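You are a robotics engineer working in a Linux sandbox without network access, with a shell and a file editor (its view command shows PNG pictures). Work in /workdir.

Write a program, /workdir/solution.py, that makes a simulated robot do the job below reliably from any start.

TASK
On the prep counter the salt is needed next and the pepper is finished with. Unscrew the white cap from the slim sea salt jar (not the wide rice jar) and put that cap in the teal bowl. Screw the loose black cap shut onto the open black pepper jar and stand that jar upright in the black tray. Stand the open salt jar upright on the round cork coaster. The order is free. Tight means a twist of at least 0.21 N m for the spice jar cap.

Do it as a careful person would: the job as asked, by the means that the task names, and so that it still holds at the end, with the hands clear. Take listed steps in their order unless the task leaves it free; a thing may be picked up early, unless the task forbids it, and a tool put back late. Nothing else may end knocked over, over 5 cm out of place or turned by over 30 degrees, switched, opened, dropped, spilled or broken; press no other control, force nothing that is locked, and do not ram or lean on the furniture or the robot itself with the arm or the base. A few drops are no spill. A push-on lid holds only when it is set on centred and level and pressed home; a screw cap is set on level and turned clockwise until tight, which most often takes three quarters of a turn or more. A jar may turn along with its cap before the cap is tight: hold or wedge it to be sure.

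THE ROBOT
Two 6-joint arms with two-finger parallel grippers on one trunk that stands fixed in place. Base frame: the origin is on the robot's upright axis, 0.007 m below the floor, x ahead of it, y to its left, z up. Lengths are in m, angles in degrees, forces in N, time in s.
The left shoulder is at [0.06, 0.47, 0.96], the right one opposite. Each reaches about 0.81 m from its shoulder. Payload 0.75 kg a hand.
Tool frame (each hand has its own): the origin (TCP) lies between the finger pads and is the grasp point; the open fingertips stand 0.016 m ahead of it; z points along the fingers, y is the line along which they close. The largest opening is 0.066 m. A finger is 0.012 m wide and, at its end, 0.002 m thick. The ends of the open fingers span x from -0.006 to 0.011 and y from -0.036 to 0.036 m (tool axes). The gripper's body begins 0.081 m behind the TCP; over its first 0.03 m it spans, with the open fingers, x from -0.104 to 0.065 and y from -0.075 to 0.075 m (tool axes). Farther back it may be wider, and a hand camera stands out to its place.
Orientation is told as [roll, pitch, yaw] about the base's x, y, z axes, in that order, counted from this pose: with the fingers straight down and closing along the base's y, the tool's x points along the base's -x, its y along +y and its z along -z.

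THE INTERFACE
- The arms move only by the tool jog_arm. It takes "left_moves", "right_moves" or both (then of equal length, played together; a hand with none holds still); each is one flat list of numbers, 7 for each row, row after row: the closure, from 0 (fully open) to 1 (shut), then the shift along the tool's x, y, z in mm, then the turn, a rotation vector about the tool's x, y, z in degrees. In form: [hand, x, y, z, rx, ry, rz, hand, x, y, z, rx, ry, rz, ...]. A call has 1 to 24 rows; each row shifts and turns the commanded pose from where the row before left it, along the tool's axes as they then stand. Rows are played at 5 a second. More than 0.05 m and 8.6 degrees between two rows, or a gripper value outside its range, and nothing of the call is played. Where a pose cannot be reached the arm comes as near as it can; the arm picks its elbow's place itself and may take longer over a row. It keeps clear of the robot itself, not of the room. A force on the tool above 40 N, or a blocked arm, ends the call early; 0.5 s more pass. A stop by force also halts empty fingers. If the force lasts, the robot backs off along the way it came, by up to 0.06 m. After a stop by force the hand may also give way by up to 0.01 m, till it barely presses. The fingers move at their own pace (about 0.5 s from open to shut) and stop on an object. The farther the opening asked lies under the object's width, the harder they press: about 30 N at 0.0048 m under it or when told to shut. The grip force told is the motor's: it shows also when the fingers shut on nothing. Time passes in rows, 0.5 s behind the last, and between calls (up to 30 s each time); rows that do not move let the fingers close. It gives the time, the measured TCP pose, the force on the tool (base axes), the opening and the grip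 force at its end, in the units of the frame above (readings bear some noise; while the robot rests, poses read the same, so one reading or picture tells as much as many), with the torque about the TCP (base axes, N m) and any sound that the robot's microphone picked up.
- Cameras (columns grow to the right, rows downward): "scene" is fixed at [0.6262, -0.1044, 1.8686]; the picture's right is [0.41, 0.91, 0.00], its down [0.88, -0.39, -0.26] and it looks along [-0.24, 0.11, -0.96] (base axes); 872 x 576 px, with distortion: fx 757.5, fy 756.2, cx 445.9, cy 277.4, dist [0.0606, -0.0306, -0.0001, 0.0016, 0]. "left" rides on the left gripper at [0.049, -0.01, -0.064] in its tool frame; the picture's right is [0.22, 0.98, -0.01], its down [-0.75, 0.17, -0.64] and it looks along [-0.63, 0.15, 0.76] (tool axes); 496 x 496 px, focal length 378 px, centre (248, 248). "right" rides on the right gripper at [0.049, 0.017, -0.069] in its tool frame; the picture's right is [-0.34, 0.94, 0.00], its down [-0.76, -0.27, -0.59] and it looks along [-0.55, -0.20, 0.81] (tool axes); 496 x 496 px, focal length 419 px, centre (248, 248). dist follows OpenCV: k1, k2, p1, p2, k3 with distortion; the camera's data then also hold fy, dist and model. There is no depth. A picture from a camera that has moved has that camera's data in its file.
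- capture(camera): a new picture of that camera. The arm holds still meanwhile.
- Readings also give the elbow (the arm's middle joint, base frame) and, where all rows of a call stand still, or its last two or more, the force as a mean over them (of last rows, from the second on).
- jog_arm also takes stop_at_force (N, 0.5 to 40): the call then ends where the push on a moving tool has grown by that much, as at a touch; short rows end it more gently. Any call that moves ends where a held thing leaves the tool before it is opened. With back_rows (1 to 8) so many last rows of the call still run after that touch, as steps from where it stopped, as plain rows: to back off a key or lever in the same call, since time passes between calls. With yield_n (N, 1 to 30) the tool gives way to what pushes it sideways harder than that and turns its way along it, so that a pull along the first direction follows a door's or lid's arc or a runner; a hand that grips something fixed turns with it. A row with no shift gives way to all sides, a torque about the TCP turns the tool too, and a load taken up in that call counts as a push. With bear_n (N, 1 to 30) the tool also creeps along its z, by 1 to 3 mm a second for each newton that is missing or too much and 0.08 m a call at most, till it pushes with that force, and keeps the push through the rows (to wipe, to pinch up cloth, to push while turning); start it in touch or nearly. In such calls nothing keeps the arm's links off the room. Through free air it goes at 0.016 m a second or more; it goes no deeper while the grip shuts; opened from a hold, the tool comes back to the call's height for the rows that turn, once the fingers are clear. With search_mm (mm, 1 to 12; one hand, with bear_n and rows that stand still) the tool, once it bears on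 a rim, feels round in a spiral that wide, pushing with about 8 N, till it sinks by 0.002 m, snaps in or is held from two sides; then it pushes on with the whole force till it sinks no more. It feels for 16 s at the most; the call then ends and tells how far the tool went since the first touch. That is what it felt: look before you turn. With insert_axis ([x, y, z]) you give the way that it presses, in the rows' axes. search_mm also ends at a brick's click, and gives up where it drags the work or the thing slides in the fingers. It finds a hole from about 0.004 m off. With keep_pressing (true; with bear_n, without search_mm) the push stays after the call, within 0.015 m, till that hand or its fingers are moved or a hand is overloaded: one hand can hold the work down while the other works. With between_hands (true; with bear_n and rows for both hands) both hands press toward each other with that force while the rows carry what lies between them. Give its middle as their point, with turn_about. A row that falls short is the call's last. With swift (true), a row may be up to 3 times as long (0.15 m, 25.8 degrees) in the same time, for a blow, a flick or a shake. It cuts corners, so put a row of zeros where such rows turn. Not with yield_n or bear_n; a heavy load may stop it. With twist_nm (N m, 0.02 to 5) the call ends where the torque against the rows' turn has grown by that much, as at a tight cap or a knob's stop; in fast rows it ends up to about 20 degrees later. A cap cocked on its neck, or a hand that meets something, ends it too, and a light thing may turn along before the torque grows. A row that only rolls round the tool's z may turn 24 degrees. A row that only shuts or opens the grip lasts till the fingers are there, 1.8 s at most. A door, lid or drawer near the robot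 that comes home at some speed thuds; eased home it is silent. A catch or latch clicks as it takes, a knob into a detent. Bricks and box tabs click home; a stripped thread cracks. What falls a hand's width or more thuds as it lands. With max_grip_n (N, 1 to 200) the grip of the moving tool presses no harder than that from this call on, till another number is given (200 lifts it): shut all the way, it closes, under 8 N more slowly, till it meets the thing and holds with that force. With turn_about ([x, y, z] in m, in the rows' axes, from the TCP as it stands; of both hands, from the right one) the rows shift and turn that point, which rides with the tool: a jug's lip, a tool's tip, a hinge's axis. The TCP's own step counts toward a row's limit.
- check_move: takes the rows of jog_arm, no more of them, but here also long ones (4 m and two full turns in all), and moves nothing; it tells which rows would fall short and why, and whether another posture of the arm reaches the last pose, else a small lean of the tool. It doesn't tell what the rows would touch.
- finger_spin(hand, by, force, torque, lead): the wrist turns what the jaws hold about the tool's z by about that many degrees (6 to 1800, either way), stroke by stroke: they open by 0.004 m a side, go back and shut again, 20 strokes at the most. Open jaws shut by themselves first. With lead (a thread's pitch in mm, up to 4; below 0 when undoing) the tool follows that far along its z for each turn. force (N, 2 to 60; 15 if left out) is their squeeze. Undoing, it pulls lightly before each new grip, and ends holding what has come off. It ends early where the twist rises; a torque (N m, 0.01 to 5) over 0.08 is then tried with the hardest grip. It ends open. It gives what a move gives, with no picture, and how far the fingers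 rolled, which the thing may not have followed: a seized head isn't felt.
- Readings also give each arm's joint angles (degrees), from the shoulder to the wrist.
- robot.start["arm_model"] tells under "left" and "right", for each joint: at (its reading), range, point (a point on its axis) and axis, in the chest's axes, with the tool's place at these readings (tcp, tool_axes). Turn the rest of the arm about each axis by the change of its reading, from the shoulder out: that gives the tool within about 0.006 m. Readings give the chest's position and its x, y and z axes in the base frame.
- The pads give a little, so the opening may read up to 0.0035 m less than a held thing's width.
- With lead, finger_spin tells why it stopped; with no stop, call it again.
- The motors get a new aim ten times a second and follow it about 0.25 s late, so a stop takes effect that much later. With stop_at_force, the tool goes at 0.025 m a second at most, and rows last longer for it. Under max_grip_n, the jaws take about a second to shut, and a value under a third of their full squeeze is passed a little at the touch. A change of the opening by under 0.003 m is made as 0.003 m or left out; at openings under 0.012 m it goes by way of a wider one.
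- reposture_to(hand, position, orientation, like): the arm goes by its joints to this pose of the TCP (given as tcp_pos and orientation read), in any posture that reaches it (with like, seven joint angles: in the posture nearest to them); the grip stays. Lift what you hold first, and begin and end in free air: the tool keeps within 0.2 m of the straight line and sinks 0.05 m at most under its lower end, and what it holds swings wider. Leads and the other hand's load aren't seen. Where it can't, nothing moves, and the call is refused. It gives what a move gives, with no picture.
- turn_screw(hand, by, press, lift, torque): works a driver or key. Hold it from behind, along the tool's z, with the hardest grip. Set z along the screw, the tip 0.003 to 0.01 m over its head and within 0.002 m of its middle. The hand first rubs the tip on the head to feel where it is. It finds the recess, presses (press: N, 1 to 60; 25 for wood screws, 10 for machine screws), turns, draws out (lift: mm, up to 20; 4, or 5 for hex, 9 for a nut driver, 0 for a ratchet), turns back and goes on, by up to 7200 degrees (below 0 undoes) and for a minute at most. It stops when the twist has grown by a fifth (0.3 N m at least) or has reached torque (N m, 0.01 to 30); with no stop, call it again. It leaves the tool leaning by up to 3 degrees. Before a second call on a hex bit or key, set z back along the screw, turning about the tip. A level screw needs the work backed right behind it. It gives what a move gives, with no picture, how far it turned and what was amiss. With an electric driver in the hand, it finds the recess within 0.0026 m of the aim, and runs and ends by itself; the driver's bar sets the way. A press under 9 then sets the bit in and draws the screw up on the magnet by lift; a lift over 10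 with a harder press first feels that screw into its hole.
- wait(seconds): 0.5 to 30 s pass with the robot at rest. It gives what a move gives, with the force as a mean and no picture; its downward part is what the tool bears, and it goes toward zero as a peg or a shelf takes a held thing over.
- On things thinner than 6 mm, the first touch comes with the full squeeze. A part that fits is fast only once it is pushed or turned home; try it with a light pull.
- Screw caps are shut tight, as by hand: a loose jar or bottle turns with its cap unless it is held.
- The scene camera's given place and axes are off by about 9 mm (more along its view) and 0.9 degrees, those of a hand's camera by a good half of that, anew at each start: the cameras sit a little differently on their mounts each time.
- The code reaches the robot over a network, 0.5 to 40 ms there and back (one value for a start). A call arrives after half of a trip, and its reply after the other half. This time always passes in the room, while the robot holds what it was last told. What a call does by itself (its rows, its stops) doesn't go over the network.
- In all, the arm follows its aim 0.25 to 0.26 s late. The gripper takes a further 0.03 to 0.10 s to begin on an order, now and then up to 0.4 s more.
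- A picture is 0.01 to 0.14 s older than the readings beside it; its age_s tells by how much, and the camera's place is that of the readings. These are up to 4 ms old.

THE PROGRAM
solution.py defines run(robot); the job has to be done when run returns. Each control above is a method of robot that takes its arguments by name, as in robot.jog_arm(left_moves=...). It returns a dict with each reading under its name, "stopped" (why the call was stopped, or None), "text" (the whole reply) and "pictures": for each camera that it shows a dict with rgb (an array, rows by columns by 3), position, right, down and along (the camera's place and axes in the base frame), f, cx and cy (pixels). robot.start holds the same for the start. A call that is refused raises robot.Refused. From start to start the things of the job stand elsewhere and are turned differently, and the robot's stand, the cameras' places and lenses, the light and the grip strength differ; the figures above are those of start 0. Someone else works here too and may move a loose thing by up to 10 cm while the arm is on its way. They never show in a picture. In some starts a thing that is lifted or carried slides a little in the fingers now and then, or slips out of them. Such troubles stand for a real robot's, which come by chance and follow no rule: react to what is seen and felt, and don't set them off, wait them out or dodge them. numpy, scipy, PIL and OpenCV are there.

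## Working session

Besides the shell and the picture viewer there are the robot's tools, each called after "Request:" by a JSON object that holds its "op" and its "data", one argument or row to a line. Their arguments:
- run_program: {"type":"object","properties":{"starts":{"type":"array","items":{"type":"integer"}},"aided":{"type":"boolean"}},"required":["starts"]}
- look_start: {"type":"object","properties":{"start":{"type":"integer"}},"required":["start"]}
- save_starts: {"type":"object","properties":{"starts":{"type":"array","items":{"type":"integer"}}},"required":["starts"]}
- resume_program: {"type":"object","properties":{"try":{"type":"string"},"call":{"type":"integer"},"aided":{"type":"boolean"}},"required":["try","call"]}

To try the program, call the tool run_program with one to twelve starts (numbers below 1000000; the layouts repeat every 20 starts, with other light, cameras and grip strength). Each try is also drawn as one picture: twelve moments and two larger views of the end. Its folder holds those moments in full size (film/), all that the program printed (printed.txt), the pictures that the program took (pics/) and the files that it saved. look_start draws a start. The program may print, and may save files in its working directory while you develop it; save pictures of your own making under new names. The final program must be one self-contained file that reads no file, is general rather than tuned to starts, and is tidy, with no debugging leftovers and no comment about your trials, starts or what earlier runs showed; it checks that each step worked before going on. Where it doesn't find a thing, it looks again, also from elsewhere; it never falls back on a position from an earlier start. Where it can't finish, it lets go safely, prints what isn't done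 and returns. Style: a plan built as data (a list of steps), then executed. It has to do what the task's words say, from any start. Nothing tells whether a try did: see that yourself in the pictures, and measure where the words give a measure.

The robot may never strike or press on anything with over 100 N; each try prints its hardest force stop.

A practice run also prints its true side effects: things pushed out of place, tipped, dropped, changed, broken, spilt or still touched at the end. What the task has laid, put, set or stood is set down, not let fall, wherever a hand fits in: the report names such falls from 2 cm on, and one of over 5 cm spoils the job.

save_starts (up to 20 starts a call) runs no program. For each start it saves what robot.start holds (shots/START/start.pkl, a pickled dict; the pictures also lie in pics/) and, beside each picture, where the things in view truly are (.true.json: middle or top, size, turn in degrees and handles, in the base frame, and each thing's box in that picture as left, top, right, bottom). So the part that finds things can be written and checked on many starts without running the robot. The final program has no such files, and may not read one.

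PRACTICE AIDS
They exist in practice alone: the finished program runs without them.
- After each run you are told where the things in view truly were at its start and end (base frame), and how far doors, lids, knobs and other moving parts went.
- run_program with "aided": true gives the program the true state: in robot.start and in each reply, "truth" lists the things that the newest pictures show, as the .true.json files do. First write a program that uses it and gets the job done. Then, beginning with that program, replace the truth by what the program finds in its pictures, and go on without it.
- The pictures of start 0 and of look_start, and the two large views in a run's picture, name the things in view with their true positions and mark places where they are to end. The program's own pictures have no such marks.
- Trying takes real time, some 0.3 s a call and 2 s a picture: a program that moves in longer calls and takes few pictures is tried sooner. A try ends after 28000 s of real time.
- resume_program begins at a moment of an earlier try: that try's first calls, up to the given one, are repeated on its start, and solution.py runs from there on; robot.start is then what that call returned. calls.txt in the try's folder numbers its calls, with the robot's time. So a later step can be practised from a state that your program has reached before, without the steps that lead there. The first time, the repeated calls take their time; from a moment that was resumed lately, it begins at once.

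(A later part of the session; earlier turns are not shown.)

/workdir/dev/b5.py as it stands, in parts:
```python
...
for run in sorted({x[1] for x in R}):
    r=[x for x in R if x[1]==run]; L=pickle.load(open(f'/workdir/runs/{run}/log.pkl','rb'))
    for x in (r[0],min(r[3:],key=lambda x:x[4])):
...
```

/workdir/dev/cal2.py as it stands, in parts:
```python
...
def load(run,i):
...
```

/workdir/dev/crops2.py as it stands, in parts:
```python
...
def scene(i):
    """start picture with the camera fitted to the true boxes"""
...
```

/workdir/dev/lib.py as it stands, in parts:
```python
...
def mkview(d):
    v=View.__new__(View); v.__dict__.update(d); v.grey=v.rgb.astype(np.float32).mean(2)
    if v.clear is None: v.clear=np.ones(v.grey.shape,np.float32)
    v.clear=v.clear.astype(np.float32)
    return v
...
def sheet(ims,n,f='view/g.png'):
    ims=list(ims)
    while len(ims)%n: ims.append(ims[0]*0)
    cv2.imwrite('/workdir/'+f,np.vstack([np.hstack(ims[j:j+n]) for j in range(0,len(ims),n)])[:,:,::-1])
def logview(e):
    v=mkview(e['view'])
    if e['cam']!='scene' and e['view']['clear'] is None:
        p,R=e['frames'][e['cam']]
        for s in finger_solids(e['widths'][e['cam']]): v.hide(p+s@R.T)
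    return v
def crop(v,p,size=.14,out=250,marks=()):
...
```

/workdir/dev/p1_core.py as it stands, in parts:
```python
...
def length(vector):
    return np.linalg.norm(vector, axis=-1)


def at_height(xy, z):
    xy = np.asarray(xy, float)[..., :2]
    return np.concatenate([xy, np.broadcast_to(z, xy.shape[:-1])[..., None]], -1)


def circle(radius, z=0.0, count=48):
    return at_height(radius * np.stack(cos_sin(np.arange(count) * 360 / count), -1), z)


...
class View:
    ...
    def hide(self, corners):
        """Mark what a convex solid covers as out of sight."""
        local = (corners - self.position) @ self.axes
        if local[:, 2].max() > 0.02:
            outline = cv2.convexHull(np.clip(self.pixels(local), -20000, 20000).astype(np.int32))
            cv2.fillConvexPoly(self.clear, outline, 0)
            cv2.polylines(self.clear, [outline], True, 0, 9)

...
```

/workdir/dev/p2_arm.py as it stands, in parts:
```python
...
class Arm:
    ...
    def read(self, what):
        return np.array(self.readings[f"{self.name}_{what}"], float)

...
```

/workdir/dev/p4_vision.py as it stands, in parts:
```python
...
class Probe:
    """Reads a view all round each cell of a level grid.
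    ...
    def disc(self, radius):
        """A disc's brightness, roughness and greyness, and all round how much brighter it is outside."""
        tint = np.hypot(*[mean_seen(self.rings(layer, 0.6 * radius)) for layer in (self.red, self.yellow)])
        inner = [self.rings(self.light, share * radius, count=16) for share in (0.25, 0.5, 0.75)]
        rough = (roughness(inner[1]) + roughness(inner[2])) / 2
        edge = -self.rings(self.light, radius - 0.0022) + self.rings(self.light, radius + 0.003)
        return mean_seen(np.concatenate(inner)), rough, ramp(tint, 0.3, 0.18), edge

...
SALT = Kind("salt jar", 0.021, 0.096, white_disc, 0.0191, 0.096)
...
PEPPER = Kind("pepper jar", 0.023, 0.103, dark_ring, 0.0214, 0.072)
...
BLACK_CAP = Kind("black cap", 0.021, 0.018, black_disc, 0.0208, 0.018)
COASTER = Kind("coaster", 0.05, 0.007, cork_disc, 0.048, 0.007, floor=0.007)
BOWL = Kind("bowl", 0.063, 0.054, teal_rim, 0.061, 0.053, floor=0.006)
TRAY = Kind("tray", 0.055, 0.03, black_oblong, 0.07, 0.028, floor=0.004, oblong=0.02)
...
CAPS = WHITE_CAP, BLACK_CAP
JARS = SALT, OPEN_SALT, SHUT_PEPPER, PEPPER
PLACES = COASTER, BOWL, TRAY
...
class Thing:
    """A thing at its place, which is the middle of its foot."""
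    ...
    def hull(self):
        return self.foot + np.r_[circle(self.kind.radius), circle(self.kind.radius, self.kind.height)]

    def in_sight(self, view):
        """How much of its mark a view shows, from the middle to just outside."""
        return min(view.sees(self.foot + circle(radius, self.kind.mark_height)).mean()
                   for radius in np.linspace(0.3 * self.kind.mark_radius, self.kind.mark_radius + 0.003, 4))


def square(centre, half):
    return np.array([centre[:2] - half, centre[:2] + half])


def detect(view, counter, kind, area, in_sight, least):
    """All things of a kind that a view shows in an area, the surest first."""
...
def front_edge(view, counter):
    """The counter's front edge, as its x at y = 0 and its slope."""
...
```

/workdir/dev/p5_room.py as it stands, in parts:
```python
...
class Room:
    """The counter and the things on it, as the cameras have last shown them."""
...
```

```bash
cd /workdir && cat dev/p4_vision.py; cat dev/lib.py; cat dev/b9.py; cat dev/v.py
```

```text
# ---------------------------------------------------------------- finding things

def mean_seen(values):
    """The mean of those samples that are in sight."""
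    seen = np.isfinite(values)
    return np.where(seen, values, 0).sum(0) / np.maximum(seen.sum(0), 1)


def roughness(ring):
    """How far a ring's samples stand out from their neighbours; a soft shadow adds little to it."""
    return mean_seen(abs(ring - (np.roll(ring, 1, 0) + np.roll(ring, -1, 0)) / 2))


class Probe:
    """Reads a view all round each cell of a level grid.

    Brightness and colour are logarithms, and zero for the counter's lighter speckles.
    """
    MID_COUNTER = grid(np.arange(0.34, 0.58, 0.004), np.arange(-0.45, 0.45, 0.004))

    def __init__(self, view, counter, height, area, cell, border):
        self.cell, self.pad = cell, int(border / cell) + 2
        plane = grid(*[np.arange(low - self.pad * cell, high + self.pad * cell, cell)
                       for low, high in zip(*area)])
        self.cells = plane[self.pad:-self.pad, self.pad:-self.pad]
        shown = at_height(self.MID_COUNTER, counter)
        colours = view.unwarp(view.rgb, shown)[view.sees(shown)]
        if len(colours) < 200:
            colours = view.rgb[view.clear > 0.5]
        colours = colours[np.argsort(colours.sum(1))[len(colours) // 3:]]
        points = at_height(plane, counter + height)
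        flat = (view.unwarp(view.rgb, points) + np.float32(4)) / np.float32(np.median(colours, 0) + 4)
        flat[~view.sees(points)] = np.nan
        self.light = np.log(flat.mean(2))
        self.red = np.log(flat[..., 0] / flat[..., 1])
        self.yellow = np.log(flat[..., 1] / flat[..., 2])
        self.in_sight = 1.0         # the least share of a reading's samples that were in sight

    def at(self, layer, offsets):
        rows, columns = self.cells.shape[:2]
        corners = np.round(offsets[:, :2] / self.cell).astype(int) + self.pad
        values = np.stack([layer[i:i + rows, j:j + columns] for i, j in corners])
        self.in_sight = np.minimum(self.in_sight, np.isfinite(values).mean(0))
        return values

    def scores(self, mark, shape, least_sight):
        """How well each cell shows a mark; 0 where too little of it is in sight."""
        self.in_sight = 1.0
        return mark(self, shape) * (self.in_sight >= least_sight)

    def rings(self, layer, *radii, count=24):
        return self.at(layer, np.concatenate([circle(radius, count=count) for radius in radii]))

    def disc(self, radius):
        """A disc's brightness, roughness and greyness, and all round how much brighter it is outside."""
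        tint = np.hypot(*[mean_seen(self.rings(layer, 0.6 * radius)) for layer in (self.red, self.yellow)])
        inner = [self.rings(self.light, share * radius, count=16) for share in (0.25, 0.5, 0.75)]
        rough = (roughness(inner[1]) + roughness(inner[2])) / 2
        edge = -self.rings(self.light, radius - 0.0022) + self.rings(self.light, radius + 0.003)
        return mean_seen(np.concatenate(inner)), rough, ramp(tint, 0.3, 0.18), edge

    def patch(self, layer, radius):
        """How well a disc is filled with a colour that ends at its edge."""
        inner = mean_seen(self.rings(layer, 0.5 * radius, radius - 0.003))
        return inner * (1 - mean_seen(self.rings(layer, radius + 0.005)))


def white_disc(probe, radius):
    level, rough, grey, edge = probe.disc(radius)
    return ramp(level, -0.3, 0.05) * ramp(rough, 0.04, 0.015) * grey * mean_seen(ramp(edge, -0.02, -0.14))


def white_ring(probe, radius):
    ring = probe.rings(probe.light, radius - 0.0018)
    groove = np.fmin(*[probe.rings(probe.light, radius - inset) for inset in (0.005, 0.0065)]) - ring
    *_, grey, edge = probe.disc(radius)
    return (mean_seen(ramp(ring, -0.3, 0.0)) * ramp(roughness(ring), 0.12, 0.06) * grey
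            * mean_seen(ramp(edge, -0.02, -0.15)) * mean_seen(ramp(groove, -0.02, -0.12)))


def black_disc(probe, radius):
    level, rough, grey, edge = probe.disc(radius)
    return ramp(level, 0.0, -0.2) * ramp(rough, 0.07, 0.018) * grey * mean_seen(ramp(abs(edge), 0.04, 0.25))


def dark_ring(probe, radius):
    ring = probe.rings(probe.light, radius - 0.0018)
    _, rough, grey, edge = probe.disc(radius)
    return (mean_seen(ramp(ring, -0.1, -0.35)) * ramp(rough, 0.025, 0.05) * grey
            * mean_seen(ramp(edge, 0.03, 0.35)))


def coloured_disc(probe, radius):
    return probe.patch(ramp(abs(probe.red) - 0.4 * abs(probe.yellow), 0.0, 0.08) * ramp(abs(probe.red), 0.1, 0.2),
                       radius)


def cork_disc(probe, radius):
    return probe.patch(ramp(probe.yellow, 0.07, 0.14) * ramp(abs(probe.red - 0.3 * probe.yellow), 0.14, 0.06),
                       radius)


def teal_rim(probe, radius):
    inner = mean_seen(ramp(probe.rings(probe.light, 0.6 * radius, 0.75 * radius), -0.7, -0.3))
    rim = np.fmin.reduce([probe.rings(probe.red, radius + step) for step in np.arange(-0.003, 0.0031, 0.001)])
    return inner * mean_seen(ramp(rim, -0.05, -0.16))


def tray_outline(inset, yaw):
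    """Points along the tray's sides, drawn in by `inset`."""
    along, across = np.linspace(-0.055, 0.055, 7), np.linspace(-0.035, 0.035, 5)
    half = np.r_[np.c_[along, np.full(7, TRAY.radius - inset)],
                 np.c_[np.full(5, TRAY.radius + TRAY.oblong - inset), across]]
    return at_height(np.r_[half, -half], 0) @ about_z(yaw).T


def black_oblong(probe, yaw):
    inner = probe.at(probe.light, tray_outline(0.005, yaw))
    edge = probe.at(probe.light, tray_outline(-0.004, yaw)) - inner
    return mean_seen(ramp(inner, -0.35, -0.6) * ramp(edge, 0.15, 0.6))


@dataclass(frozen=True)
class Kind:
    """What a thing measures, and the mark by which it is known."""
    name: str
    radius: float
    height: float
    mark: object
    mark_radius: float
    mark_height: float
    floor: float = 0.0      # how high things stand that are put in or on it
    oblong: float = 0.0     # by how much half of its length exceeds half of its width

    @property
    def least_sight(self):
        """How much of its outline has to show for it to be known at a new place."""
        return 0.85 if self.radius < 0.03 else 0.55


SALT = Kind("salt jar", 0.021, 0.096, white_disc, 0.0191, 0.096)
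OPEN_SALT = Kind("open salt jar", 0.021, 0.093, white_ring, 0.0198, 0.076)
WHITE_CAP = Kind("white cap", 0.0195, 0.016, white_disc, 0.0191, 0.016)
PEPPER = Kind("pepper jar", 0.023, 0.103, dark_ring, 0.0214, 0.072)
SHUT_PEPPER = Kind("shut pepper jar", 0.023, 0.106, black_disc, 0.0208, 0.106)
BLACK_CAP = Kind("black cap", 0.021, 0.018, black_disc, 0.0208, 0.018)
COASTER = Kind("coaster", 0.05, 0.007, cork_disc, 0.048, 0.007, floor=0.007)
BOWL = Kind("bowl", 0.063, 0.054, teal_rim, 0.061, 0.053, floor=0.006)
TRAY = Kind("tray", 0.055, 0.03, black_oblong, 0.07, 0.028, floor=0.004, oblong=0.02)
BYSTANDERS = (Kind("rice jar", 0.047, 0.114, white_disc, 0.0463, 0.113),
              Kind("lentil jar", 0.047, 0.114, coloured_disc, 0.0463, 0.113),
              Kind("other spice jar", 0.023, 0.106, coloured_disc, 0.0208, 0.106))
CAPS = WHITE_CAP, BLACK_CAP
JARS = SALT, OPEN_SALT, SHUT_PEPPER, PEPPER
PLACES = COASTER, BOWL, TRAY

# The edges that a close look from above shows: radius, height, the angles round the
# thing from the camera's side, and 1 where it is brighter outside or -1 where inside.
NEAR, FAR = np.arange(-65, 66, 5), np.arange(75, 286, 5)
LABEL_TOP = 0.0222, 0.0715, NEAR, 1
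EDGES = {SALT: [(0.0193, 0.096, FAR, -1)],
         WHITE_CAP: [(0.0193, 0.016, FAR, -1)],
         BLACK_CAP: [(0.0208, 0.018, FAR, 1), (0.0208, 0.0, NEAR, 1)],
         SHUT_PEPPER: [(0.0208, 0.106, FAR, 1), LABEL_TOP],
         PEPPER: [(0.0214, 0.085, NEAR, 1), (0.0214, 0.0855, FAR, 1), (0.0171, 0.0905, NEAR, -1),
                  (0.018, 0.085, FAR, -1), LABEL_TOP]}


@dataclass(frozen=True, eq=False)
class Thing:
    """A thing at its place, which is the middle of its foot."""
    kind: Kind
    foot: np.ndarray
    yaw: float = 0.0
    score: float = 1.0

    @property
    def top(self):
        return self.foot[2] + self.kind.height

    def beside(self, points):
        """How far points lie outside its outline, seen from above."""
        if not self.kind.oblong:
            return length(points[..., :2] - self.foot[:2]) - self.kind.radius
        corner = 0.015
        over = abs((points - self.foot) @ about_z(self.yaw))[..., :2] - [self.kind.oblong, 0] - self.kind.radius + corner
        return length(np.maximum(over, 0)) + np.minimum(over.max(-1), 0) - corner

    def gap(self, points):
        """How far points are from it; of a bowl or tray only the wall counts."""
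        beside = self.beside(points)
        if self.kind in (BOWL, TRAY):
            beside = abs(beside + 0.002) - 0.002
        return np.maximum(beside, points[..., 2] - self.top)

    def hull(self):
        return self.foot + np.r_[circle(self.kind.radius), circle(self.kind.radius, self.kind.height)]

    def in_sight(self, view):
        """How much of its mark a view shows, from the middle to just outside."""
        return min(view.sees(self.foot + circle(radius, self.kind.mark_height)).mean()
                   for radius in np.linspace(0.3 * self.kind.mark_radius, self.kind.mark_radius + 0.003, 4))


def square(centre, half):
    return np.array([centre[:2] - half, centre[:2] + half])


def detect(view, counter, kind, area, in_sight, least):
    """All things of a kind that a view shows in an area, the surest first."""
    probe = Probe(view, counter, kind.mark_height, area,
                  0.0015 if kind.radius < 0.05 else 0.002, 1.2 * kind.mark_radius + 0.005)
    if kind.oblong:
        turned = np.stack([probe.scores(kind.mark, yaw, in_sight) for yaw in range(0, 180, 5)])
        scores, yaws = turned.max(0), 5.0 * turned.argmax(0)
    else:
        scores = probe.scores(kind.mark, kind.mark_radius, in_sight)
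        yaws = np.zeros_like(scores)
    things = []
    while scores.max() > least and len(things) < 8:
        best = np.unravel_index(scores.argmax(), scores.shape)
        distance = length(probe.cells - probe.cells[best])
        weights = np.maximum(scores - 0.85 * scores[best], 0) * (distance < 0.008)
        centre = (probe.cells * weights[..., None]).sum((0, 1)) / weights.sum()
        things.append(Thing(kind, at_height(centre, counter), yaws[best], scores[best]))
        scores[distance < 1.5 * kind.radius] = 0
    return things


def speckledness(view, counter, area, cell):
    """From 0 to 1 for each cell of an area, how much it looks like bare counter; NaN out of sight."""
    probe = Probe(view, counter, 0.0, area, cell, 0.02)
    light = np.nan_to_num(probe.light)
    grain = ndimage.median_filter(abs(cv2.GaussianBlur(light, (0, 0), 0.7) - cv2.medianBlur(light, 5)), 5)
    plain = ramp(np.hypot(probe.red, probe.yellow), 0.18, 0.12) * ramp(probe.light, -1.0, -0.7)
    bare = plain * ramp(grain / np.median(grain[plain > 0.5]), 0.35, 0.7)
    return probe.at(bare, np.zeros((1, 2)))[0]


def front_edge(view, counter):
    """The counter's front edge, as its x at y = 0 and its slope."""
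    area, cell = np.array([[0.12, -0.5], [0.5, 0.5]]), 0.002
    bare = speckledness(view, counter, area, cell)
    rise = ndimage.convolve1d(bare, np.r_[np.ones(10), -np.ones(10)], axis=0)
    lines, y = lattice(np.arange(0.22, 0.4, cell), np.arange(-0.16, 0.16, 0.005)), np.arange(-0.49, 0.49, 0.004)
    cells = (np.stack(np.broadcast_arrays(lines[:, :1] + lines[:, 1:] * y, y), -1) - area[0]) / cell
    return lines[sample(np.nan_to_num(rise), cells[..., ::-1]).sum(1).argmax()]


def slide(before, now):
    """How far a jar has sunk in the fingers, at least, between two looks at its label.

    A look is a hand's view and the jar as if it had not sunk.
    """
    cell, reach, strips = 0.0005, 0.032, []
    for (view, jar), low, angle in ((before, 0.0, 36), (now, reach, 60)):
        towards = view.position - jar.foot
        heights, angles = np.arange(0.04 - low, 0.0699, cell), np.arange(-angle, angle, 1.5)
        around = np.stack(cos_sin(angles + np.degrees(np.arctan2(towards[1], towards[0]))), -1)
        wall = jar.foot + at_height(jar.kind.radius * around, 0) + heights[:, None, None] * UP
        label = view.unwarp(np.sqrt(view.grey), wall)
        strips.append(cv2.GaussianBlur(label, (0, 0), 1) - cv2.GaussianBlur(label, (0, 0), 4))
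    likeness = cv2.matchTemplate(strips[1], strips[0], cv2.TM_CCOEFF_NORMED).max(1)
    trace("likeness", likeness.max().round(2), likeness[-10:].max().round(2))
    return reach - cell * likeness.argmax() if likeness.max() > 0.45 else reach


def edge_points(kind, towards):
    """Points of a thing's edges from its foot, and for each the way to its brighter side.

    The camera lies `towards`.
    """
    points, brighter = [], []
    for radius, height, angles, side in EDGES[kind]:
        outward = np.stack(cos_sin(angles + np.degrees(np.arctan2(towards[1], towards[0]))), -1)
        points.append(at_height(radius * outward, height))
        brighter.append(at_height(side * outward, 0))
    return np.concatenate(points), np.concatenate(brighter)


def measure(views, kind, foot):
    """Where a thing stands that is within a centimetre of a foot, from its edges in close views; or None."""
    images = [np.sqrt(cv2.GaussianBlur(view.grey, (0, 0), 1)) for view in views]
    edges = [edge_points(kind, view.position - foot) for view in views]
    sideways = np.arange(-0.01, 0.0101, 0.001)
    feet = foot + lattice(sideways, sideways, np.arange(-0.004, 0.0041, 0.001))
    contrast = np.zeros(len(feet))
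    for view, image, (points, brighter) in zip(views, images, edges):
        light, dark = [view.project(feet[:, None] + points + side * brighter) for side in (0.0007, -0.0007)]
        contrast += (np.clip(sample(image, light) - sample(image, dark), -1, 1) * sample(view.clear, light)).sum(1)
    start = feet[contrast.argmax()]
    spread = np.array([0.004, 0.004, 0.002, 0.005])     # of the place, and of the size as a share

    def placed(points, values):
        return start + values[:3] + points * [1 + values[3], 1 + values[3], 1]

    def errors(values):
        misses = [((view.project(placed(points, values)) - found) * normals).sum(1)
                  for view, points, found, normals in matches]
        return np.r_[values / spread, soften(np.concatenate(misses))]

    best = np.zeros(4)
    for reach in (0.0012, 0.0007):
        matches, expected = [], 0
        for view, image, (points, brighter) in zip(views, images, edges):
            where = placed(points, best)
            pixels = view.project(where)
            normals = (view.project(where + 1e-4 * np.cross(UP, brighter)) - pixels)[:, ::-1] * [-1, 1]
            normals /= length(normals)[:, None]
            scale = view.lens[0, 0] / length(view.position - where).mean()
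            found, step = strongest_edges(image, pixels, normals, reach * scale)
            good = view.sees(where) & (step > 0.15)
            expected += view.sees(where).sum()
            matches.append((view, points[good], found[good], normals[good] / (0.0002 * scale)))
        best = least_squares(errors, best, x_scale=spread).x
    agreeing = (abs(errors(best)[4:]) < 1.4).sum()
    trace("measure", kind.name, (start + best[:3] - foot) * 1000, round(best[3] * 1000), agreeing, expected, "contrast", (np.array([contrast.max(), contrast[length((feet - start)[:, :2]) > 0.0021].max()]) / expected).round(2))
    return start + best[:3] if agreeing >= max(15, 0.4 * expected) else None


import glob,pickle,json,sys,time
for _f in sorted(glob.glob('/workdir/dev/p[0-9]_*.py')): exec(compile(open(_f).read(),_f,'exec'))
np.set_printoptions(precision=2,suppress=True,linewidth=200)
def mkview(d):
    v=View.__new__(View); v.__dict__.update(d); v.grey=v.rgb.astype(np.float32).mean(2)
    if v.clear is None: v.clear=np.ones(v.grey.shape,np.float32)
    v.clear=v.clear.astype(np.float32)
    return v
def draw(im,v,P,col=(255,0,0),k=1):
    for u in v.project(P).reshape(-1,2):
        if abs(u).max()<3000: cv2.circle(im,(int(((u[0]+.5)*k-.5)*16),int(((u[1]+.5)*k-.5)*16)),14,col,-1,cv2.LINE_AA,4)
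def sheet(ims,n,f='view/g.png'):
    ims=list(ims)
    while len(ims)%n: ims.append(ims[0]*0)
    cv2.imwrite('/workdir/'+f,np.vstack([np.hstack(ims[j:j+n]) for j in range(0,len(ims),n)])[:,:,::-1])
def logview(e):
    v=mkview(e['view'])
    if e['cam']!='scene' and e['view']['clear'] is None:
        p,R=e['frames'][e['cam']]
        for s in finger_solids(e['widths'][e['cam']]): v.hide(p+s@R.T)
    return v
def crop(v,p,size=.14,out=250,marks=()):
    u=v.project(p); s=v.lens[0,0]/length(v.position-p); k=out/(size*s)
    im=v.rgb.copy(); im[v.clear<.5,2]=np.maximum(im[v.clear<.5,2],90)
    im=cv2.warpAffine(im,np.array([[k,0,out/2-k*u[0]],[0,k,out/2-k*u[1]]]),(out,out),flags=cv2.INTER_CUBIC)
    for P,col in marks:
        for q in (v.project(P).reshape(-1,2)-u)*k+out/2:
            if abs(q).max()<2000: cv2.circle(im,(int(q[0]*16),int(q[1]*16)),12,col,-1,cv2.LINE_AA,4)
    return im
# sight vs score of all known things over the logged scene views
exec(open('/workdir/dev/lib.py').read())
import re
from multiprocessing import Pool
K={k.name:k for k in CAPS+JARS+PLACES}
def one(run):
    L=pickle.load(open(run+'/log.pkl','rb')); T=open(run+'/printed.txt').read().split('\n'); R=[]
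    for n,l in enumerate(T):
        if not re.match(' *survey',l): continue
        i=int(T[n-1].split()[1]); e=L[i]; v=logview(e); z=e['counter']; S={}
        for name,xy,s in re.findall(r'(?:survey|;) ([a-z ]*) \[([^\]]*)\] s([\d.]*)',l): S[K[name]]=Thing(K[name],at_height(np.array(xy.split(),float)/1000,z))
        for k in CAPS+JARS+PLACES:
            if k not in S: continue
            t=S[k]; t=replace(t,foot=t.foot+UP*max([o.kind.floor for o in S.values() if o.kind is not k and o.beside(t.foot)<0],default=0))
            held=[p for a,(p,_) in e['frames'].items() if length((p-t.foot)[:2])<.015 and e['widths'][a]<.046 and p[2]-z>(.06 if k in JARS else .03)] if k not in PLACES else []
            if held: t=replace(t,foot=at_height(t.foot,held[0][2]-(.53*k.height if k in JARS else .019)))
            else:
                s=t.in_sight(v)
                if .2<s:
                    d=detect(v,z,k,square(t.foot,.012),.3,.01); R.append((k.name,run[-11:],i,s,d[0].score if d else 0))
            if k not in PLACES: v.hide(t.hull())
    return R
R=sum(Pool(2).map(one,sys.argv[1:]),[])
for k in K:
    r=[x for x in R if x[0]==k]
    print(k,*[f'| {lo}: {len(q)} '+' '.join('%.2f'%y for y in sorted(q)[:4]) for lo,hi in((.4,.6),(.6,.9),(.9,1.1)) for q in [[x[4] for x in r if lo<=x[3]<hi]]],[(x[1],x[2]) for x in r if x[3]>=.9 and x[4]<.66][:6])
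# v.py run x y size idx... : scene crops round a point (hand views whole)
exec(open('/workdir/dev/lib.py').read())
L=pickle.load(open(f'/workdir/runs/{sys.argv[1]}/log.pkl','rb')); x,y,s=map(float,sys.argv[2:5]); ims=[]; I=sys.argv[5:]; n=400 if len(I)<7 else 300
for i in I:
    e=L[int(i)]; v=logview(e)
    if not __import__("os").environ.get("M"): v.clear[:]=1
    im=crop(v,np.array([x,y,e['counter']+.03]),s,n) if e['cam']=='scene' else cv2.resize(v.rgb,(n,n),interpolation=cv2.INTER_AREA)
    cv2.putText(im,i,(2,14),0,.5,(255,255,0),1); ims.append(im)
sheet(ims,min(len(I),1200//n))
```

```bash
cd /workdir && cat > dev/lowcrops.py <<'EOF'
# lowcrops.py kind run idx ... : crop round the known place
exec(open('/workdir/dev/lib.py').read())
import re
K={k.name:k for k in CAPS+JARS+PLACES}
A=sys.argv[1:]; ims=[]
for name,run,i in zip(A[::3],A[1::3],A[2::3]):
    name=name.replace('_',' '); i=int(i); k=K[name]
    L=pickle.load(open(f'/workdir/runs/{run}/log.pkl','rb')); T=open(f'/workdir/runs/{run}/printed.txt').read().split('\n')
    for n,l in enumerate(T):
        if re.match(' *survey',l) and int(T[n-1].split()[1])==i:
            xy=[np.array(x.split(),float)/1000 for nm,x,s in re.findall(r'(?:survey|;) ([a-z ]*) \[([^\]]*)\] s([\d.]*)',l) if nm==name][0]
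    e=L[i]; v=logview(e); z=e['counter']
    d=detect(v,z,k,square(xy,.012),.3,.01)
    p=Probe(v,z,k.mark_height,square(d[0].foot,.0001),.0015,1.2*k.mark_radius+.005)
    lv,ro,gr,ed=p.disc(k.mark_radius)
    print(name,run,i,'score %.2f'%d[0].score,'level %.2f rough %.3f grey %.2f'%(lv[0,0],ro[0,0],gr[0,0]),'edge',ed[:,0,0].round(1))
    im=crop(v,at_height(xy,z+k.mark_height),.12,300); cv2.putText(im,f'{run} {i} {d[0].score:.2f}',(2,14),0,.5,(255,255,0),1); ims.append(im)
sheet(ims,4)
EOF
python dev/lowcrops.py black_cap 027_start31 39 open_salt_jar 029_start48 95 open_salt_jar 029_start52 87 open_salt_jar 026_start21 19 shut_pepper_jar 029_start41 132 shut_pepper_jar 029_start41 167 shut_pepper_jar 028_start27 144 shut_pepper_jar 028_start41 117
```

```text
black cap 027_start31 39 score 0.18 level -0.58 rough 0.108 grey 1.00 edge [ 0.  -0.1  0.1 -0.4 -0.4 -0.1 -0.6 -0.9  0.3  0.4 -0.1 -0.  -0.  -0.1  0.3 -0.   0.2  0.1  0.5  0.5  0.5  0.3  0.4 -0.1]
open salt jar 029_start48 95 score 0.62 level -0.06 rough 0.078 grey 1.00 edge [-0.5 -0.5 -0.7 -0.7 -0.7 -0.5 -0.5 -0.4 -0.2 -0.  -0.   0.  -0.   0.   0.  -0.  -0.  -0.1 -0.1 -0.1 -0.2 -0.2 -0.5 -0.3]
open salt jar 029_start52 87 score 0.60 level -0.05 rough 0.064 grey 1.00 edge [-0.5 -0.4 -0.2 -0.  -0.   0.  -0.  -0.1 -0.1 -0.1 -0.1 -0.1 -0.1 -0.1 -0.1 -0.2 -0.3 -0.3 -0.3 -0.4 -0.4 -0.4 -0.5 -0.4]
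open salt jar 026_start21 19 score 0.59 level -0.19 rough 0.117 grey 1.00 edge [-0.   0.  -0.2 -0.3 -0.1 -0.2 -0.2 -0.1 -0.2 -0.3 -0.4 -0.3 -0.4 -0.2 -0.2 -0.1  0.  -0.1 -0.   0.  -0.1 -0.  -0.1 -0.1]
shut pepper jar 029_start41 132 score 0.54 level -0.95 rough 0.052 grey 1.00 edge [ 0.1  0.2  0.7  0.9  0.8  0.7  0.9  0.8  0.9  1.   1.   1.1  0.8  0.7  0.6  0.6  0.6  0.6  0.7  0.1 -0.1 -0.1 -0.   0.1]
shut pepper jar 029_start41 167 score 0.46 level -1.25 rough 0.037 grey 1.00 edge [-0.4 -0.5 -0.5 -0.5 -0.6 -0.2  0.1  0.7  0.5  0.8  0.9  0.8  0.8  0.7  0.7 -0.  -0.1 -0.2 -0.5 -0.2 -0.4 -0.3  0.3 -0.2]
shut pepper jar 028_start27 144 score 0.64 level -1.36 rough 0.019 grey 1.00 edge [-0.7 -0.7 -0.6 -0.3 -0.1 -0.   0.  -0.1 -0.  -0.1 -0.1 -0.1 -0.2 -0.2  0.8 -0.2 -0.4 -0.4 -0.2 -0.7 -0.4 -0.4  0.3  0.9]
shut pepper jar 028_start41 117 score 0.50 level -0.96 rough 0.039 grey 1.00 edge [-0.   0.3  0.8  0.8  0.7  1.   0.9  1.2  1.2  1.1  1.   1.1  1.   0.7  0.8  0.7  0.7  0.7  0.2 -0.2 -0.1 -0.1 -0.   0.3]
```

View /workdir/view/g.png

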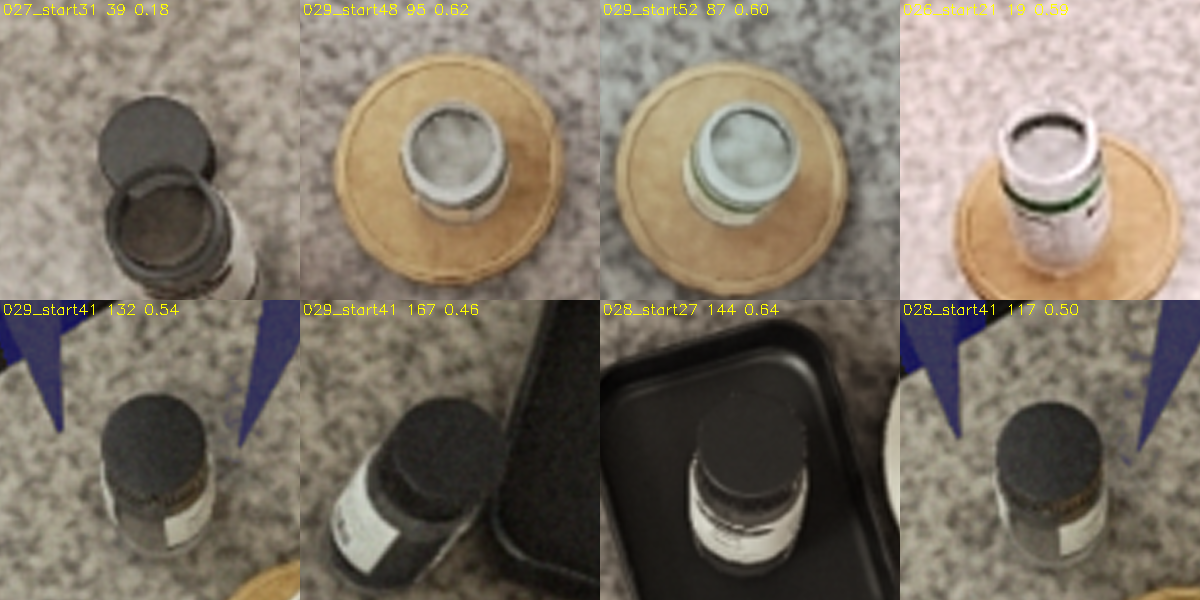

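```bash
cd /workdir && cat dev/b2.py dev/crops2.py | head -70; ls dev | tr '\n' ' '; ls shots | wc -l
```

```text
# scores of disc detectors on all logged scene views, true place vs best false place
exec(open('/workdir/dev/lib.py').read())
from multiprocessing import Pool
def truths(e):
    T=[t for t in e['truth'] or [] if 'size' in t and len(t['size'])==3]; z=e['counter']; out=[]
    f=lambda d,h:[t for t in T if abs(t['size'][0]-d)<.0011 and abs(t['size'][2]-h)<.0011]
    s,w,p,b=f(.042,.093),f(.039,.016),f(.046,.103),f(.042,.018)
    near=lambda a,b:length(np.subtract(a['centre'][:2],b['centre'][:2]))<.01
    def add(k,t):
        if t['foot_top_z'][0]<z+.012: out.append(Thing(k,at_height(t['centre'],max(z,t['foot_top_z'][0]-.001))))
    if s and w:
        if near(s[0],w[0]): add(SALT,s[0])
        else: add(OPEN_SALT,s[0]); add(WHITE_CAP,w[0])
    if len(T)>6 and T[3] in p and T[6] in b:
        if near(T[3],T[6]): add(SHUT_PEPPER,T[3])
        else: add(PEPPER,T[3]); add(BLACK_CAP,T[6])
    return out
def one(run):
    L=pickle.load(open(run+'/log.pkl','rb')); R=[]
    for i,e in enumerate(L):
        if e['cam']!='scene': continue
        v=logview(e); z=e['counter']; TT=truths(e)
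        for t in TT:
            d=detect(v,z,t.kind,square(t.foot,.012),.3,.01)
            fs=0
            if i%3==0:
                fs=max([x.score for x in detect(v,z,t.kind,square(t.foot,.12),t.kind.least_sight,.1) if length((x.foot-t.foot)[:2])>.02],default=0)
            R.append((t.kind.name,run[-11:],i,t.in_sight(v),d[0].score if d else 0,fs,t.foot))
    return R
if __name__=='__main__':
    R=sum(Pool(2).map(one,sorted(glob.glob('/workdir/runs/02[5-9]_*')+glob.glob('/workdir/runs/0[3-9]?_*'))),[])
    pickle.dump(R,open('/workdir/dev/b2.pkl','wb'))
    for k in CAPS+JARS:
        r=[x for x in R if x[0]==k.name]
        a=np.array([x[4] for x in r if x[3]>.9]); b=np.array([x[4] for x in r if .4<=x[3]<=.9]); f=np.array([x[5] for x in r if x[2]%3==0])
        print(k.name,len(a),np.sort(a)[:6],np.percentile(a,[10,50]),'| part',len(b),np.sort(b)[:6],'| false',np.sort(f)[-5:])
exec(open('dev/lib.py').read())
import os
class Rb: pass
def scene(i):
    """start picture with the camera fitted to the true boxes"""
    s=pickle.load(open(f'shots/{i}/start.pkl','rb'));T=json.load(open(f'shots/{i}/pics/000_scene.true.json'))['things']; z=T[0]['foot_top_z'][0]
    v=View(s['pictures']['scene']); p0,A0=v.position.copy(),v.axes.copy(); h,w=v.grey.shape
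    U=[t for t in T if 'box' in t and 'size' in t and len(t['size'])==3 and min(t['box'])>1 and t['box'][2]<w-2 and t['box'][3]<h-2]
    def err(x):
        v.position,v.axes=p0+x[:3]*.01,turn(x[3:])@A0; e=[x]
        for t in U:
            u=v.project(t['centre']+(lattice(*[[-.5,.5]]*3)*t['size'])@about_z(t['yaw']).T); e.append(((u.min(0)+u.max(0))/2+.5-np.add(t['box'][:2],t['box'][2:])/2)/.4)
        return np.concatenate(e)
    err(least_squares(err,np.zeros(6),loss='soft_l1').x)
    rb=Rb(); rb.start=s
    for n in('right','left'):
        for q in Arm(rb,n,dict(s)).solids(): v.hide(q.mean(0)+(q-q.mean(0))*1.15)
    return v,z,T
if __name__=='__main__':
    ims=[]
    for j,dz in((3,.085),(6,.018)):
      for i in range(40):
        v,z,T=scene(i); p=at_height(T[j]['centre'],z+dz); im=crop(v,p,.11,148,[(p+circle(.0214,count=8),(255,0,0))]); cv2.putText(im,str(i),(2,12),0,.45,(255,255,0)); ims.append(im)
    sheet(ims,10)
after.py b1.py b2.pkl b2.py b3.py b4.py b5.py b6.py b7.py b8.py b9.py base0.py base1.py build.sh cal1.py cal2.py cal_0.pkl cal_2.pkl cal_8.pkl capslip.py carrystat.py cent.pkl close.py crops.py crops2.py ctx.sh design.py ed.py edges.pkl feat.py fing.pkl fing0.py fing1.py fric.py fric2.py gauge.py gshape.py hands.py inject.py lib.py lowcrops.py lows.py mkdata.py moved.py p0_trace.py p1_core.py p2_arm.py p3_calib.py p4_vision.py p5_room.py p6_job.py pairs.pkl pairs.py reg0.py reg1.py reg_0.pkl reg_2.pkl reg_8.pkl scenes.pkl seatchk.py show.py sing.pkl sing.py sing2.py sol_025.py sum.sh t.py t2.py tbowl.py tdet.py tm.py tmeas.py tplan.py track.py tring.py troute.py tslide.py v.py why.py wrap.py x10.py x11.py x12.py x13.py x14.py x6.py x7.py x8.py x9.py x_common.py 40
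```

Request:
{"op": "save_starts", "data": {
  "starts": [1000,1001,1002,1003,1004,1005,1006,1007,1008,1009,1010,1011,1012,1013,1014,1015,1016,1017,1018,1019]
}}

```text
shots/1000: start.pkl, pics/000_scene.true.json, pics/000_right.true.json, pics/000_left.true.json
shots/1001: start.pkl, pics/000_scene.true.json, pics/000_right.true.json, pics/000_left.true.json
shots/1002: start.pkl, pics/000_scene.true.json, pics/000_right.true.json, pics/000_left.true.json
shots/1003: start.pkl, pics/000_scene.true.json, pics/000_right.true.json, pics/000_left.true.json
shots/1004: start.pkl, pics/000_scene.true.json, pics/000_right.true.json, pics/000_left.true.json
shots/1005: start.pkl, pics/000_scene.true.json, pics/000_right.true.json, pics/000_left.true.json
shots/1006: start.pkl, pics/000_scene.true.json, pics/000_right.true.json, pics/000_left.true.json
shots/1007: start.pkl, pics/000_scene.true.json, pics/000_right.true.json, pics/000_left.true.json
shots/1008: start.pkl, pics/000_scene.true.json, pics/000_right.true.json, pics/000_left.true.json
shots/1009: start.pkl, pics/000_scene.true.json, pics/000_right.true.json, pics/000_left.true.json
shots/1010: start.pkl, pics/000_scene.true.json, pics/000_right.true.json, pics/000_left.true.json
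shots/1011: start.pkl, pics/000_scene.true.json, pics/000_right.true.json, pics/000_left.true.json
shots/1012: start.pkl, pics/000_scene.true.json, pics/000_right.true.json, pics/000_left.true.json
shots/1013: start.pkl, pics/000_scene.true.json, pics/000_right.true.json, pics/000_left.true.json
shots/1014: start.pkl, pics/000_scene.true.json, pics/000_right.true.json, pics/000_left.true.json
shots/1015: start.pkl, pics/000_scene.true.json, pics/000_right.true.json, pics/000_left.true.json
shots/1016: start.pkl, pics/000_scene.true.json, pics/000_right.true.json, pics/000_left.true.json
shots/1017: start.pkl, pics/000_scene.true.json, pics/000_right.true.json, pics/000_left.true.json
shots/1018: start.pkl, pics/000_scene.true.json, pics/000_right.true.json, pics/000_left.true.json
shots/1019: start.pkl, pics/000_scene.true.json, pics/000_right.true.json, pics/000_left.true.json
```

Request:
{"op": "save_starts", "data": {
  "starts": [1020,1021,1022,1023,1024,1025,1026,1027,1028,1029,1030,1031,1032,1033,1034,1035,1036,1037,1038,1039]
}}

```text
shots/1020: start.pkl, pics/000_scene.true.json, pics/000_right.true.json, pics/000_left.true.json
shots/1021: start.pkl, pics/000_scene.true.json, pics/000_right.true.json, pics/000_left.true.json
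shots/1022: start.pkl, pics/000_scene.true.json, pics/000_right.true.json, pics/000_left.true.json
shots/1023: start.pkl, pics/000_scene.true.json, pics/000_right.true.json, pics/000_left.true.json
shots/1024: start.pkl, pics/000_scene.true.json, pics/000_right.true.json, pics/000_left.true.json
shots/1025: start.pkl, pics/000_scene.true.json, pics/000_right.true.json, pics/000_left.true.json
shots/1026: start.pkl, pics/000_scene.true.json, pics/000_right.true.json, pics/000_left.true.json
shots/1027: start.pkl, pics/000_scene.true.json, pics/000_right.true.json, pics/000_left.true.json
shots/1028: start.pkl, pics/000_scene.true.json, pics/000_right.true.json, pics/000_left.true.json
shots/1029: start.pkl, pics/000_scene.true.json, pics/000_right.true.json, pics/000_left.true.json
shots/1030: start.pkl, pics/000_scene.true.json, pics/000_right.true.json, pics/000_left.true.json
shots/1031: start.pkl, pics/000_scene.true.json, pics/000_right.true.json, pics/000_left.true.json
shots/1032: start.pkl, pics/000_scene.true.json, pics/000_right.true.json, pics/000_left.true.json
shots/1033: start.pkl, pics/000_scene.true.json, pics/000_right.true.json, pics/000_left.true.json
shots/1034: start.pkl, pics/000_scene.true.json, pics/000_right.true.json, pics/000_left.true.json
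shots/1035: start.pkl, pics/000_scene.true.json, pics/000_right.true.json, pics/000_left.true.json
shots/1036: start.pkl, pics/000_scene.true.json, pics/000_right.true.json, pics/000_left.true.json
shots/1037: start.pkl, pics/000_scene.true.json, pics/000_right.true.json, pics/000_left.true.json
shots/1038: start.pkl, pics/000_scene.true.json, pics/000_right.true.json, pics/000_left.true.json
shots/1039: start.pkl, pics/000_scene.true.json, pics/000_right.true.json, pics/000_left.true.json
```

Request:
{"op": "save_starts", "data": {
  "starts": [1040,1041,1042,1043,1044,1045,1046,1047,1048,1049,1050,1051,1052,1053,1054,1055,1056,1057,1058,1059]
}}

```text
shots/1040: start.pkl, pics/000_scene.true.json, pics/000_right.true.json, pics/000_left.true.json
shots/1041: start.pkl, pics/000_scene.true.json, pics/000_right.true.json, pics/000_left.true.json
shots/1042: start.pkl, pics/000_scene.true.json, pics/000_right.true.json, pics/000_left.true.json
shots/1043: start.pkl, pics/000_scene.true.json, pics/000_right.true.json, pics/000_left.true.json
shots/1044: start.pkl, pics/000_scene.true.json, pics/000_right.true.json, pics/000_left.true.json
shots/1045: start.pkl, pics/000_scene.true.json, pics/000_right.true.json, pics/000_left.true.json
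shots/1046: start.pkl, pics/000_scene.true.json, pics/000_right.true.json, pics/000_left.true.json
shots/1047: start.pkl, pics/000_scene.true.json, pics/000_right.true.json, pics/000_left.true.json
shots/1048: start.pkl, pics/000_scene.true.json, pics/000_right.true.json, pics/000_left.true.json
shots/1049: start.pkl, pics/000_scene.true.json, pics/000_right.true.json, pics/000_left.true.json
shots/1050: start.pkl, pics/000_scene.true.json, pics/000_right.true.json, pics/000_left.true.json
shots/1051: start.pkl, pics/000_scene.true.json, pics/000_right.true.json, pics/000_left.true.json
shots/1052: start.pkl, pics/000_scene.true.json, pics/000_right.true.json, pics/000_left.true.json
shots/1053: start.pkl, pics/000_scene.true.json, pics/000_right.true.json, pics/000_left.true.json
shots/1054: start.pkl, pics/000_scene.true.json, pics/000_right.true.json, pics/000_left.true.json
shots/1055: start.pkl, pics/000_scene.true.json, pics/000_right.true.json, pics/000_left.true.json
shots/1056: start.pkl, pics/000_scene.true.json, pics/000_right.true.json, pics/000_left.true.json
shots/1057: start.pkl, pics/000_scene.true.json, pics/000_right.true.json, pics/000_left.true.json
shots/1058: start.pkl, pics/000_scene.true.json, pics/000_right.true.json, pics/000_left.true.json
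shots/1059: start.pkl, pics/000_scene.true.json, pics/000_right.true.json, pics/000_left.true.json
```

```bash
cd /workdir; cat dev/tdet.py; python - <<'EOF'
import json
T=json.load(open('/workdir/shots/1000/pics/000_scene.true.json'))['things']
for i,t in enumerate(T): print(i,t.get('name'),t.get('size'))
EOF
```

```text
exec(open('dev/lib.py').read())
from multiprocessing import Pool
S=[(mkview(d),z,T) for d,z,T in pickle.load(open('dev/scenes.pkl','rb'))]
KS=((SALT,0),(PEPPER,3),(BLACK_CAP,6),(COASTER,5),(BOWL,2),(TRAY,4)); AREA=np.array([[0.26, -0.52], [0.82, 0.46]])
def one(i):
    v,z,T=S[i]; out=[]; e=front_edge(v,z); by=[]
    for k in BYSTANDERS:
        P=[p for p in detect(v,z,k,AREA,least=.3,in_sight=.4)]
        tr=[t for t in T[7:] if t['name']=={'rice jar':'rice jar lid','lentil jar':'lentil jar lid'}.get(k.name,'spice jar cap')]
        by.append(([max([p.score for p in P if length(p.foot[:2]-t['centre'][:2])<.015]+[0]) for t in tr],max([p.score for p in P if min([length(p.foot[:2]-t['centre'][:2]) for t in tr]+[1])>.015 and p.foot[0]<.58]+[0])))
        for p in P:
            if p.score>.6: v.hide(p.hull())
    for k,j in KS:
        P=[p for p in detect(v,z,k,AREA,least=.1) if p.foot[0]>e[0]+e[1]*p.foot[1]+.01]; d=[length(p.foot[:2]-T[j]['centre'][:2]) for p in P]
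        t=Thing(k,at_height(T[j]['centre'],z)); f=max([(p.score,*p.foot[:2]) for p,q in zip(P,d) if q>=.015]+[(0,0,0)])
        out.append((t.in_sight(v),max([p.score for p,q in zip(P,d) if q<.015]+[0]),f[0],min(d+[.099])*1000,int(np.argmin([length(np.array(u['centre'][:2])-f[1:]) if 'centre' in u else 9 for u in T]))))
        if k.radius<.03: v.hide(t.hull())
    return out,e,by
t0=time.time(); R=Pool(2).map(one,range(len(S))); print(time.time()-t0)
O=np.array([r[0] for r in R])
for n,(k,j) in enumerate(KS):
    ok=np.where(O[:,n,0]>.7)[0]; q=O[ok,n]
    print(k.name,len(ok),'low',[(int(ok[i]),round(float(q[i,1]),2)) for i in np.argsort(q[:,1])[:4]],'false',[(int(ok[i]),round(float(q[i,2]),2),S[ok[i]][2][int(q[i,4])]['name'][:6]+str(int(q[i,4]))) for i in np.argsort(-q[:,2])[:4]],'margin %.2f'%(q[:,1]-q[:,2]).min(),'err',np.sort(q[:,3])[[len(q)//2,-2,-1]])
for n,k in enumerate(BYSTANDERS): print(k.name,np.sort(sum([r[2][n][0] for r in R],[]))[:8],np.sort([r[2][n][1] for r in R])[-4:])
E=np.array([r[1] for r in R]); np.set_printoptions(precision=3); print(E[:20].T); print((E[20:40]-E[:20]).T); pickle.dump(E,open('dev/edges.pkl','wb'))
0 spice jar [0.042, 0.042, 0.093]
1 spice jar cap [0.039, 0.039, 0.016]
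2 bowl [0.127, 0.124, 0.055]
3 spice jar [0.046, 0.046, 0.103]
4 takeout tray [0.15, 0.11, 0.03]
5 coaster [0.099, 0.099, 0.007]
6 spice jar cap [0.042, 0.042, 0.018]
7 spice jar cap [0.042, 0.042, 0.018]
8 spice jar [0.046, 0.046, 0.103]
9 rice jar lid [0.093, 0.093, 0.016]
```

```bash
cd /workdir && cat > dev/mkscenes.py <<'EOF'
__name__='x'
exec(open('/workdir/dev/crops2.py').read())
out={}
for i in [*range(40),*range(1000,1060)]:
    v,z,T=scene(i); d=dict(v.__dict__); d.pop('grey'); d['clear']=d['clear']>.5; out[i]=(d,z,T)
pickle.dump(out,open('/workdir/dev/scenes100.pkl','wb'))
EOF
python dev/mkscenes.py; cat > dev/tdet.py <<'EOF'
# first survey on all saved starts: true score, best false score
exec(open('/workdir/dev/lib.py').read())
from multiprocessing import Pool
S=pickle.load(open('/workdir/dev/scenes100.pkl','rb'))
KS=((BLACK_CAP,6),(SALT,0),(PEPPER,3),(COASTER,5),(BOWL,2),(TRAY,4))
def one(i):
    d,z,T=S[i]; v=mkview(d); out=[]; e=front_edge(v,z)
    assert T[6]['size'][0]==.042 and T[4]['name']=='takeout tray',i
    for k,j in KS:
        P=[p for p in detect(v,z,k,Room.AREA,k.least_sight,.1) if p.foot[0]>e[0]+e[1]*p.foot[1]]; d=[length(p.foot[:2]-T[j]['centre'][:2]) for p in P]
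        t=Thing(k,at_height(T[j]['centre'],z)); f=max([(p.score,*p.foot[:2]) for p,q in zip(P,d) if q>=.015]+[(0,0,0)])
        out.append((t.in_sight(v),max([p.score for p,q in zip(P,d) if q<.015]+[0]),f[0],min(d+[.099])*1000,f[1],f[2]))
        if k.radius<.03: v.hide(t.hull())
    return out,e
R=Pool(2).map(one,list(S)); I=np.array(list(S))
O=np.array([r[0] for r in R])
for n,(k,j) in enumerate(KS):
    ok=np.where(O[:,n,0]>k.least_sight+.05)[0]; q=O[ok,n]
    print(k.name,len(ok),'low',*['%d:%.2f'%(I[ok[i]],q[i,1]) for i in np.argsort(q[:,1])[:5]],'| false',*['%d:%.2f(%.2f,%.2f)'%(I[i],O[i,n,2],*O[i,n,4:]) for i in np.argsort(-O[:,n,2])[:4]],'| margin %.2f'%(q[:,1]-q[:,2]).min(),'err',np.sort(q[:,3])[[len(q)//2,-2,-1]])
E=np.array([r[1] for r in R]).reshape(5,20,2); print('edge spread',np.ptp(E,axis=0).max(0))
EOF
time python dev/tdet.py
```

```text
black cap 71 low 37:0.68 1042:0.78 20:0.78 19:0.82 32:0.83 | false 1037:0.85(0.46,-0.25) 1012:0.83(0.48,-0.16) 1013:0.77(0.51,-0.19) 2:0.77(0.54,-0.24) | margin 0.05 err [0.94 2.48 2.59]
salt jar 96 low 4:0.84 37:0.91 1013:0.92 29:0.97 1040:0.98 | false 1053:0.74(0.65,0.23) 35:0.61(0.26,-0.39) 1040:0.59(0.66,0.30) 1037:0.59(0.66,0.23) | margin 0.38 err [0.65 1.68 1.76]
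pepper jar 91 low 21:0.82 1038:0.84 19:0.85 17:0.85 25:0.85 | false 7:0.72(0.69,0.17) 1034:0.71(0.64,0.39) 21:0.71(0.80,-0.34) 1007:0.70(0.68,0.17) | margin 0.12 err [1.54 3.9  8.09]
coaster 100 low 1020:0.70 1040:0.79 1003:0.83 1051:0.84 38:0.86 | false 24:0.68(0.58,0.48) 1047:0.66(0.71,-0.02) 9:0.65(0.59,-0.16) 16:0.64(0.59,0.47) | margin 0.26 err [1.09 3.   3.09]
bowl 100 low 29:0.93 1030:0.93 9:0.95 1050:0.96 12:0.96 | false 18:0.91(0.84,-0.43) 1041:0.89(0.84,-0.45) 1044:0.89(0.84,-0.39) 34:0.82(0.83,-0.37) | margin 0.08 err [0.95 2.93 3.09]
tray 95 low 6:0.78 24:0.81 37:0.82 1045:0.82 1006:0.82 | false 13:0.80(0.82,-0.09) 1035:0.69(0.26,-0.42) 0:0.67(0.78,0.11) 1054:0.66(0.74,0.38) | margin 0.23 err [2.77 8.47 8.5 ]
edge spread [0.01 0.02]
real	2m31.273s
user	4m0.187s
sys	0m44.653s
```

```bash
cd /workdir && cat > dev/t.py <<'EOF'
exec(open('/workdir/dev/lib.py').read())
S=pickle.load(open('/workdir/dev/scenes100.pkl','rb'))
C=np.array([[t['centre'][:2] for t in S[i][2][:7]] for i in S]); print(C.min(0).T,C.max(0).T)
ims=[]
for i,k,x,y,s in [(1037,BLACK_CAP,.46,-.25,.15),(1012,BLACK_CAP,.48,-.16,.15),(1013,BLACK_CAP,.51,-.19,.15),(2,BLACK_CAP,.54,-.24,.15),(1053,SALT,.65,.23,.2),(35,SALT,.26,-.39,.2),(7,PEPPER,.69,.17,.2),(1034,PEPPER,.64,.39,.2),(9,COASTER,.59,-.16,.3),(18,BOWL,.84,-.43,.3),(1035,TRAY,.26,-.42,.3),(1020,COASTER,*S[1020][2][5]['centre'][:2],.2)]:
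    d,z,T=S[i]; v=mkview(d); p=np.array([x,y,z+k.mark_height]); im=crop(v,p,s,300,[(p+circle(k.mark_radius,count=8),(255,0,0))]); cv2.putText(im,f'{i} {k.name}',(2,14),0,.5,(255,255,0)); ims.append(im)
sheet(ims,4)
EOF
python dev/t.py
```

```text
[[ 0.34  0.34  0.58  0.38  0.34  0.37  0.32]
 [-0.09 -0.09  0.03 -0.38  0.1  -0.19 -0.25]] [[ 0.53  0.53  0.71  0.54  0.52  0.56  0.43]
 [ 0.13  0.13  0.25 -0.14  0.33  0.04  0.  ]]
```

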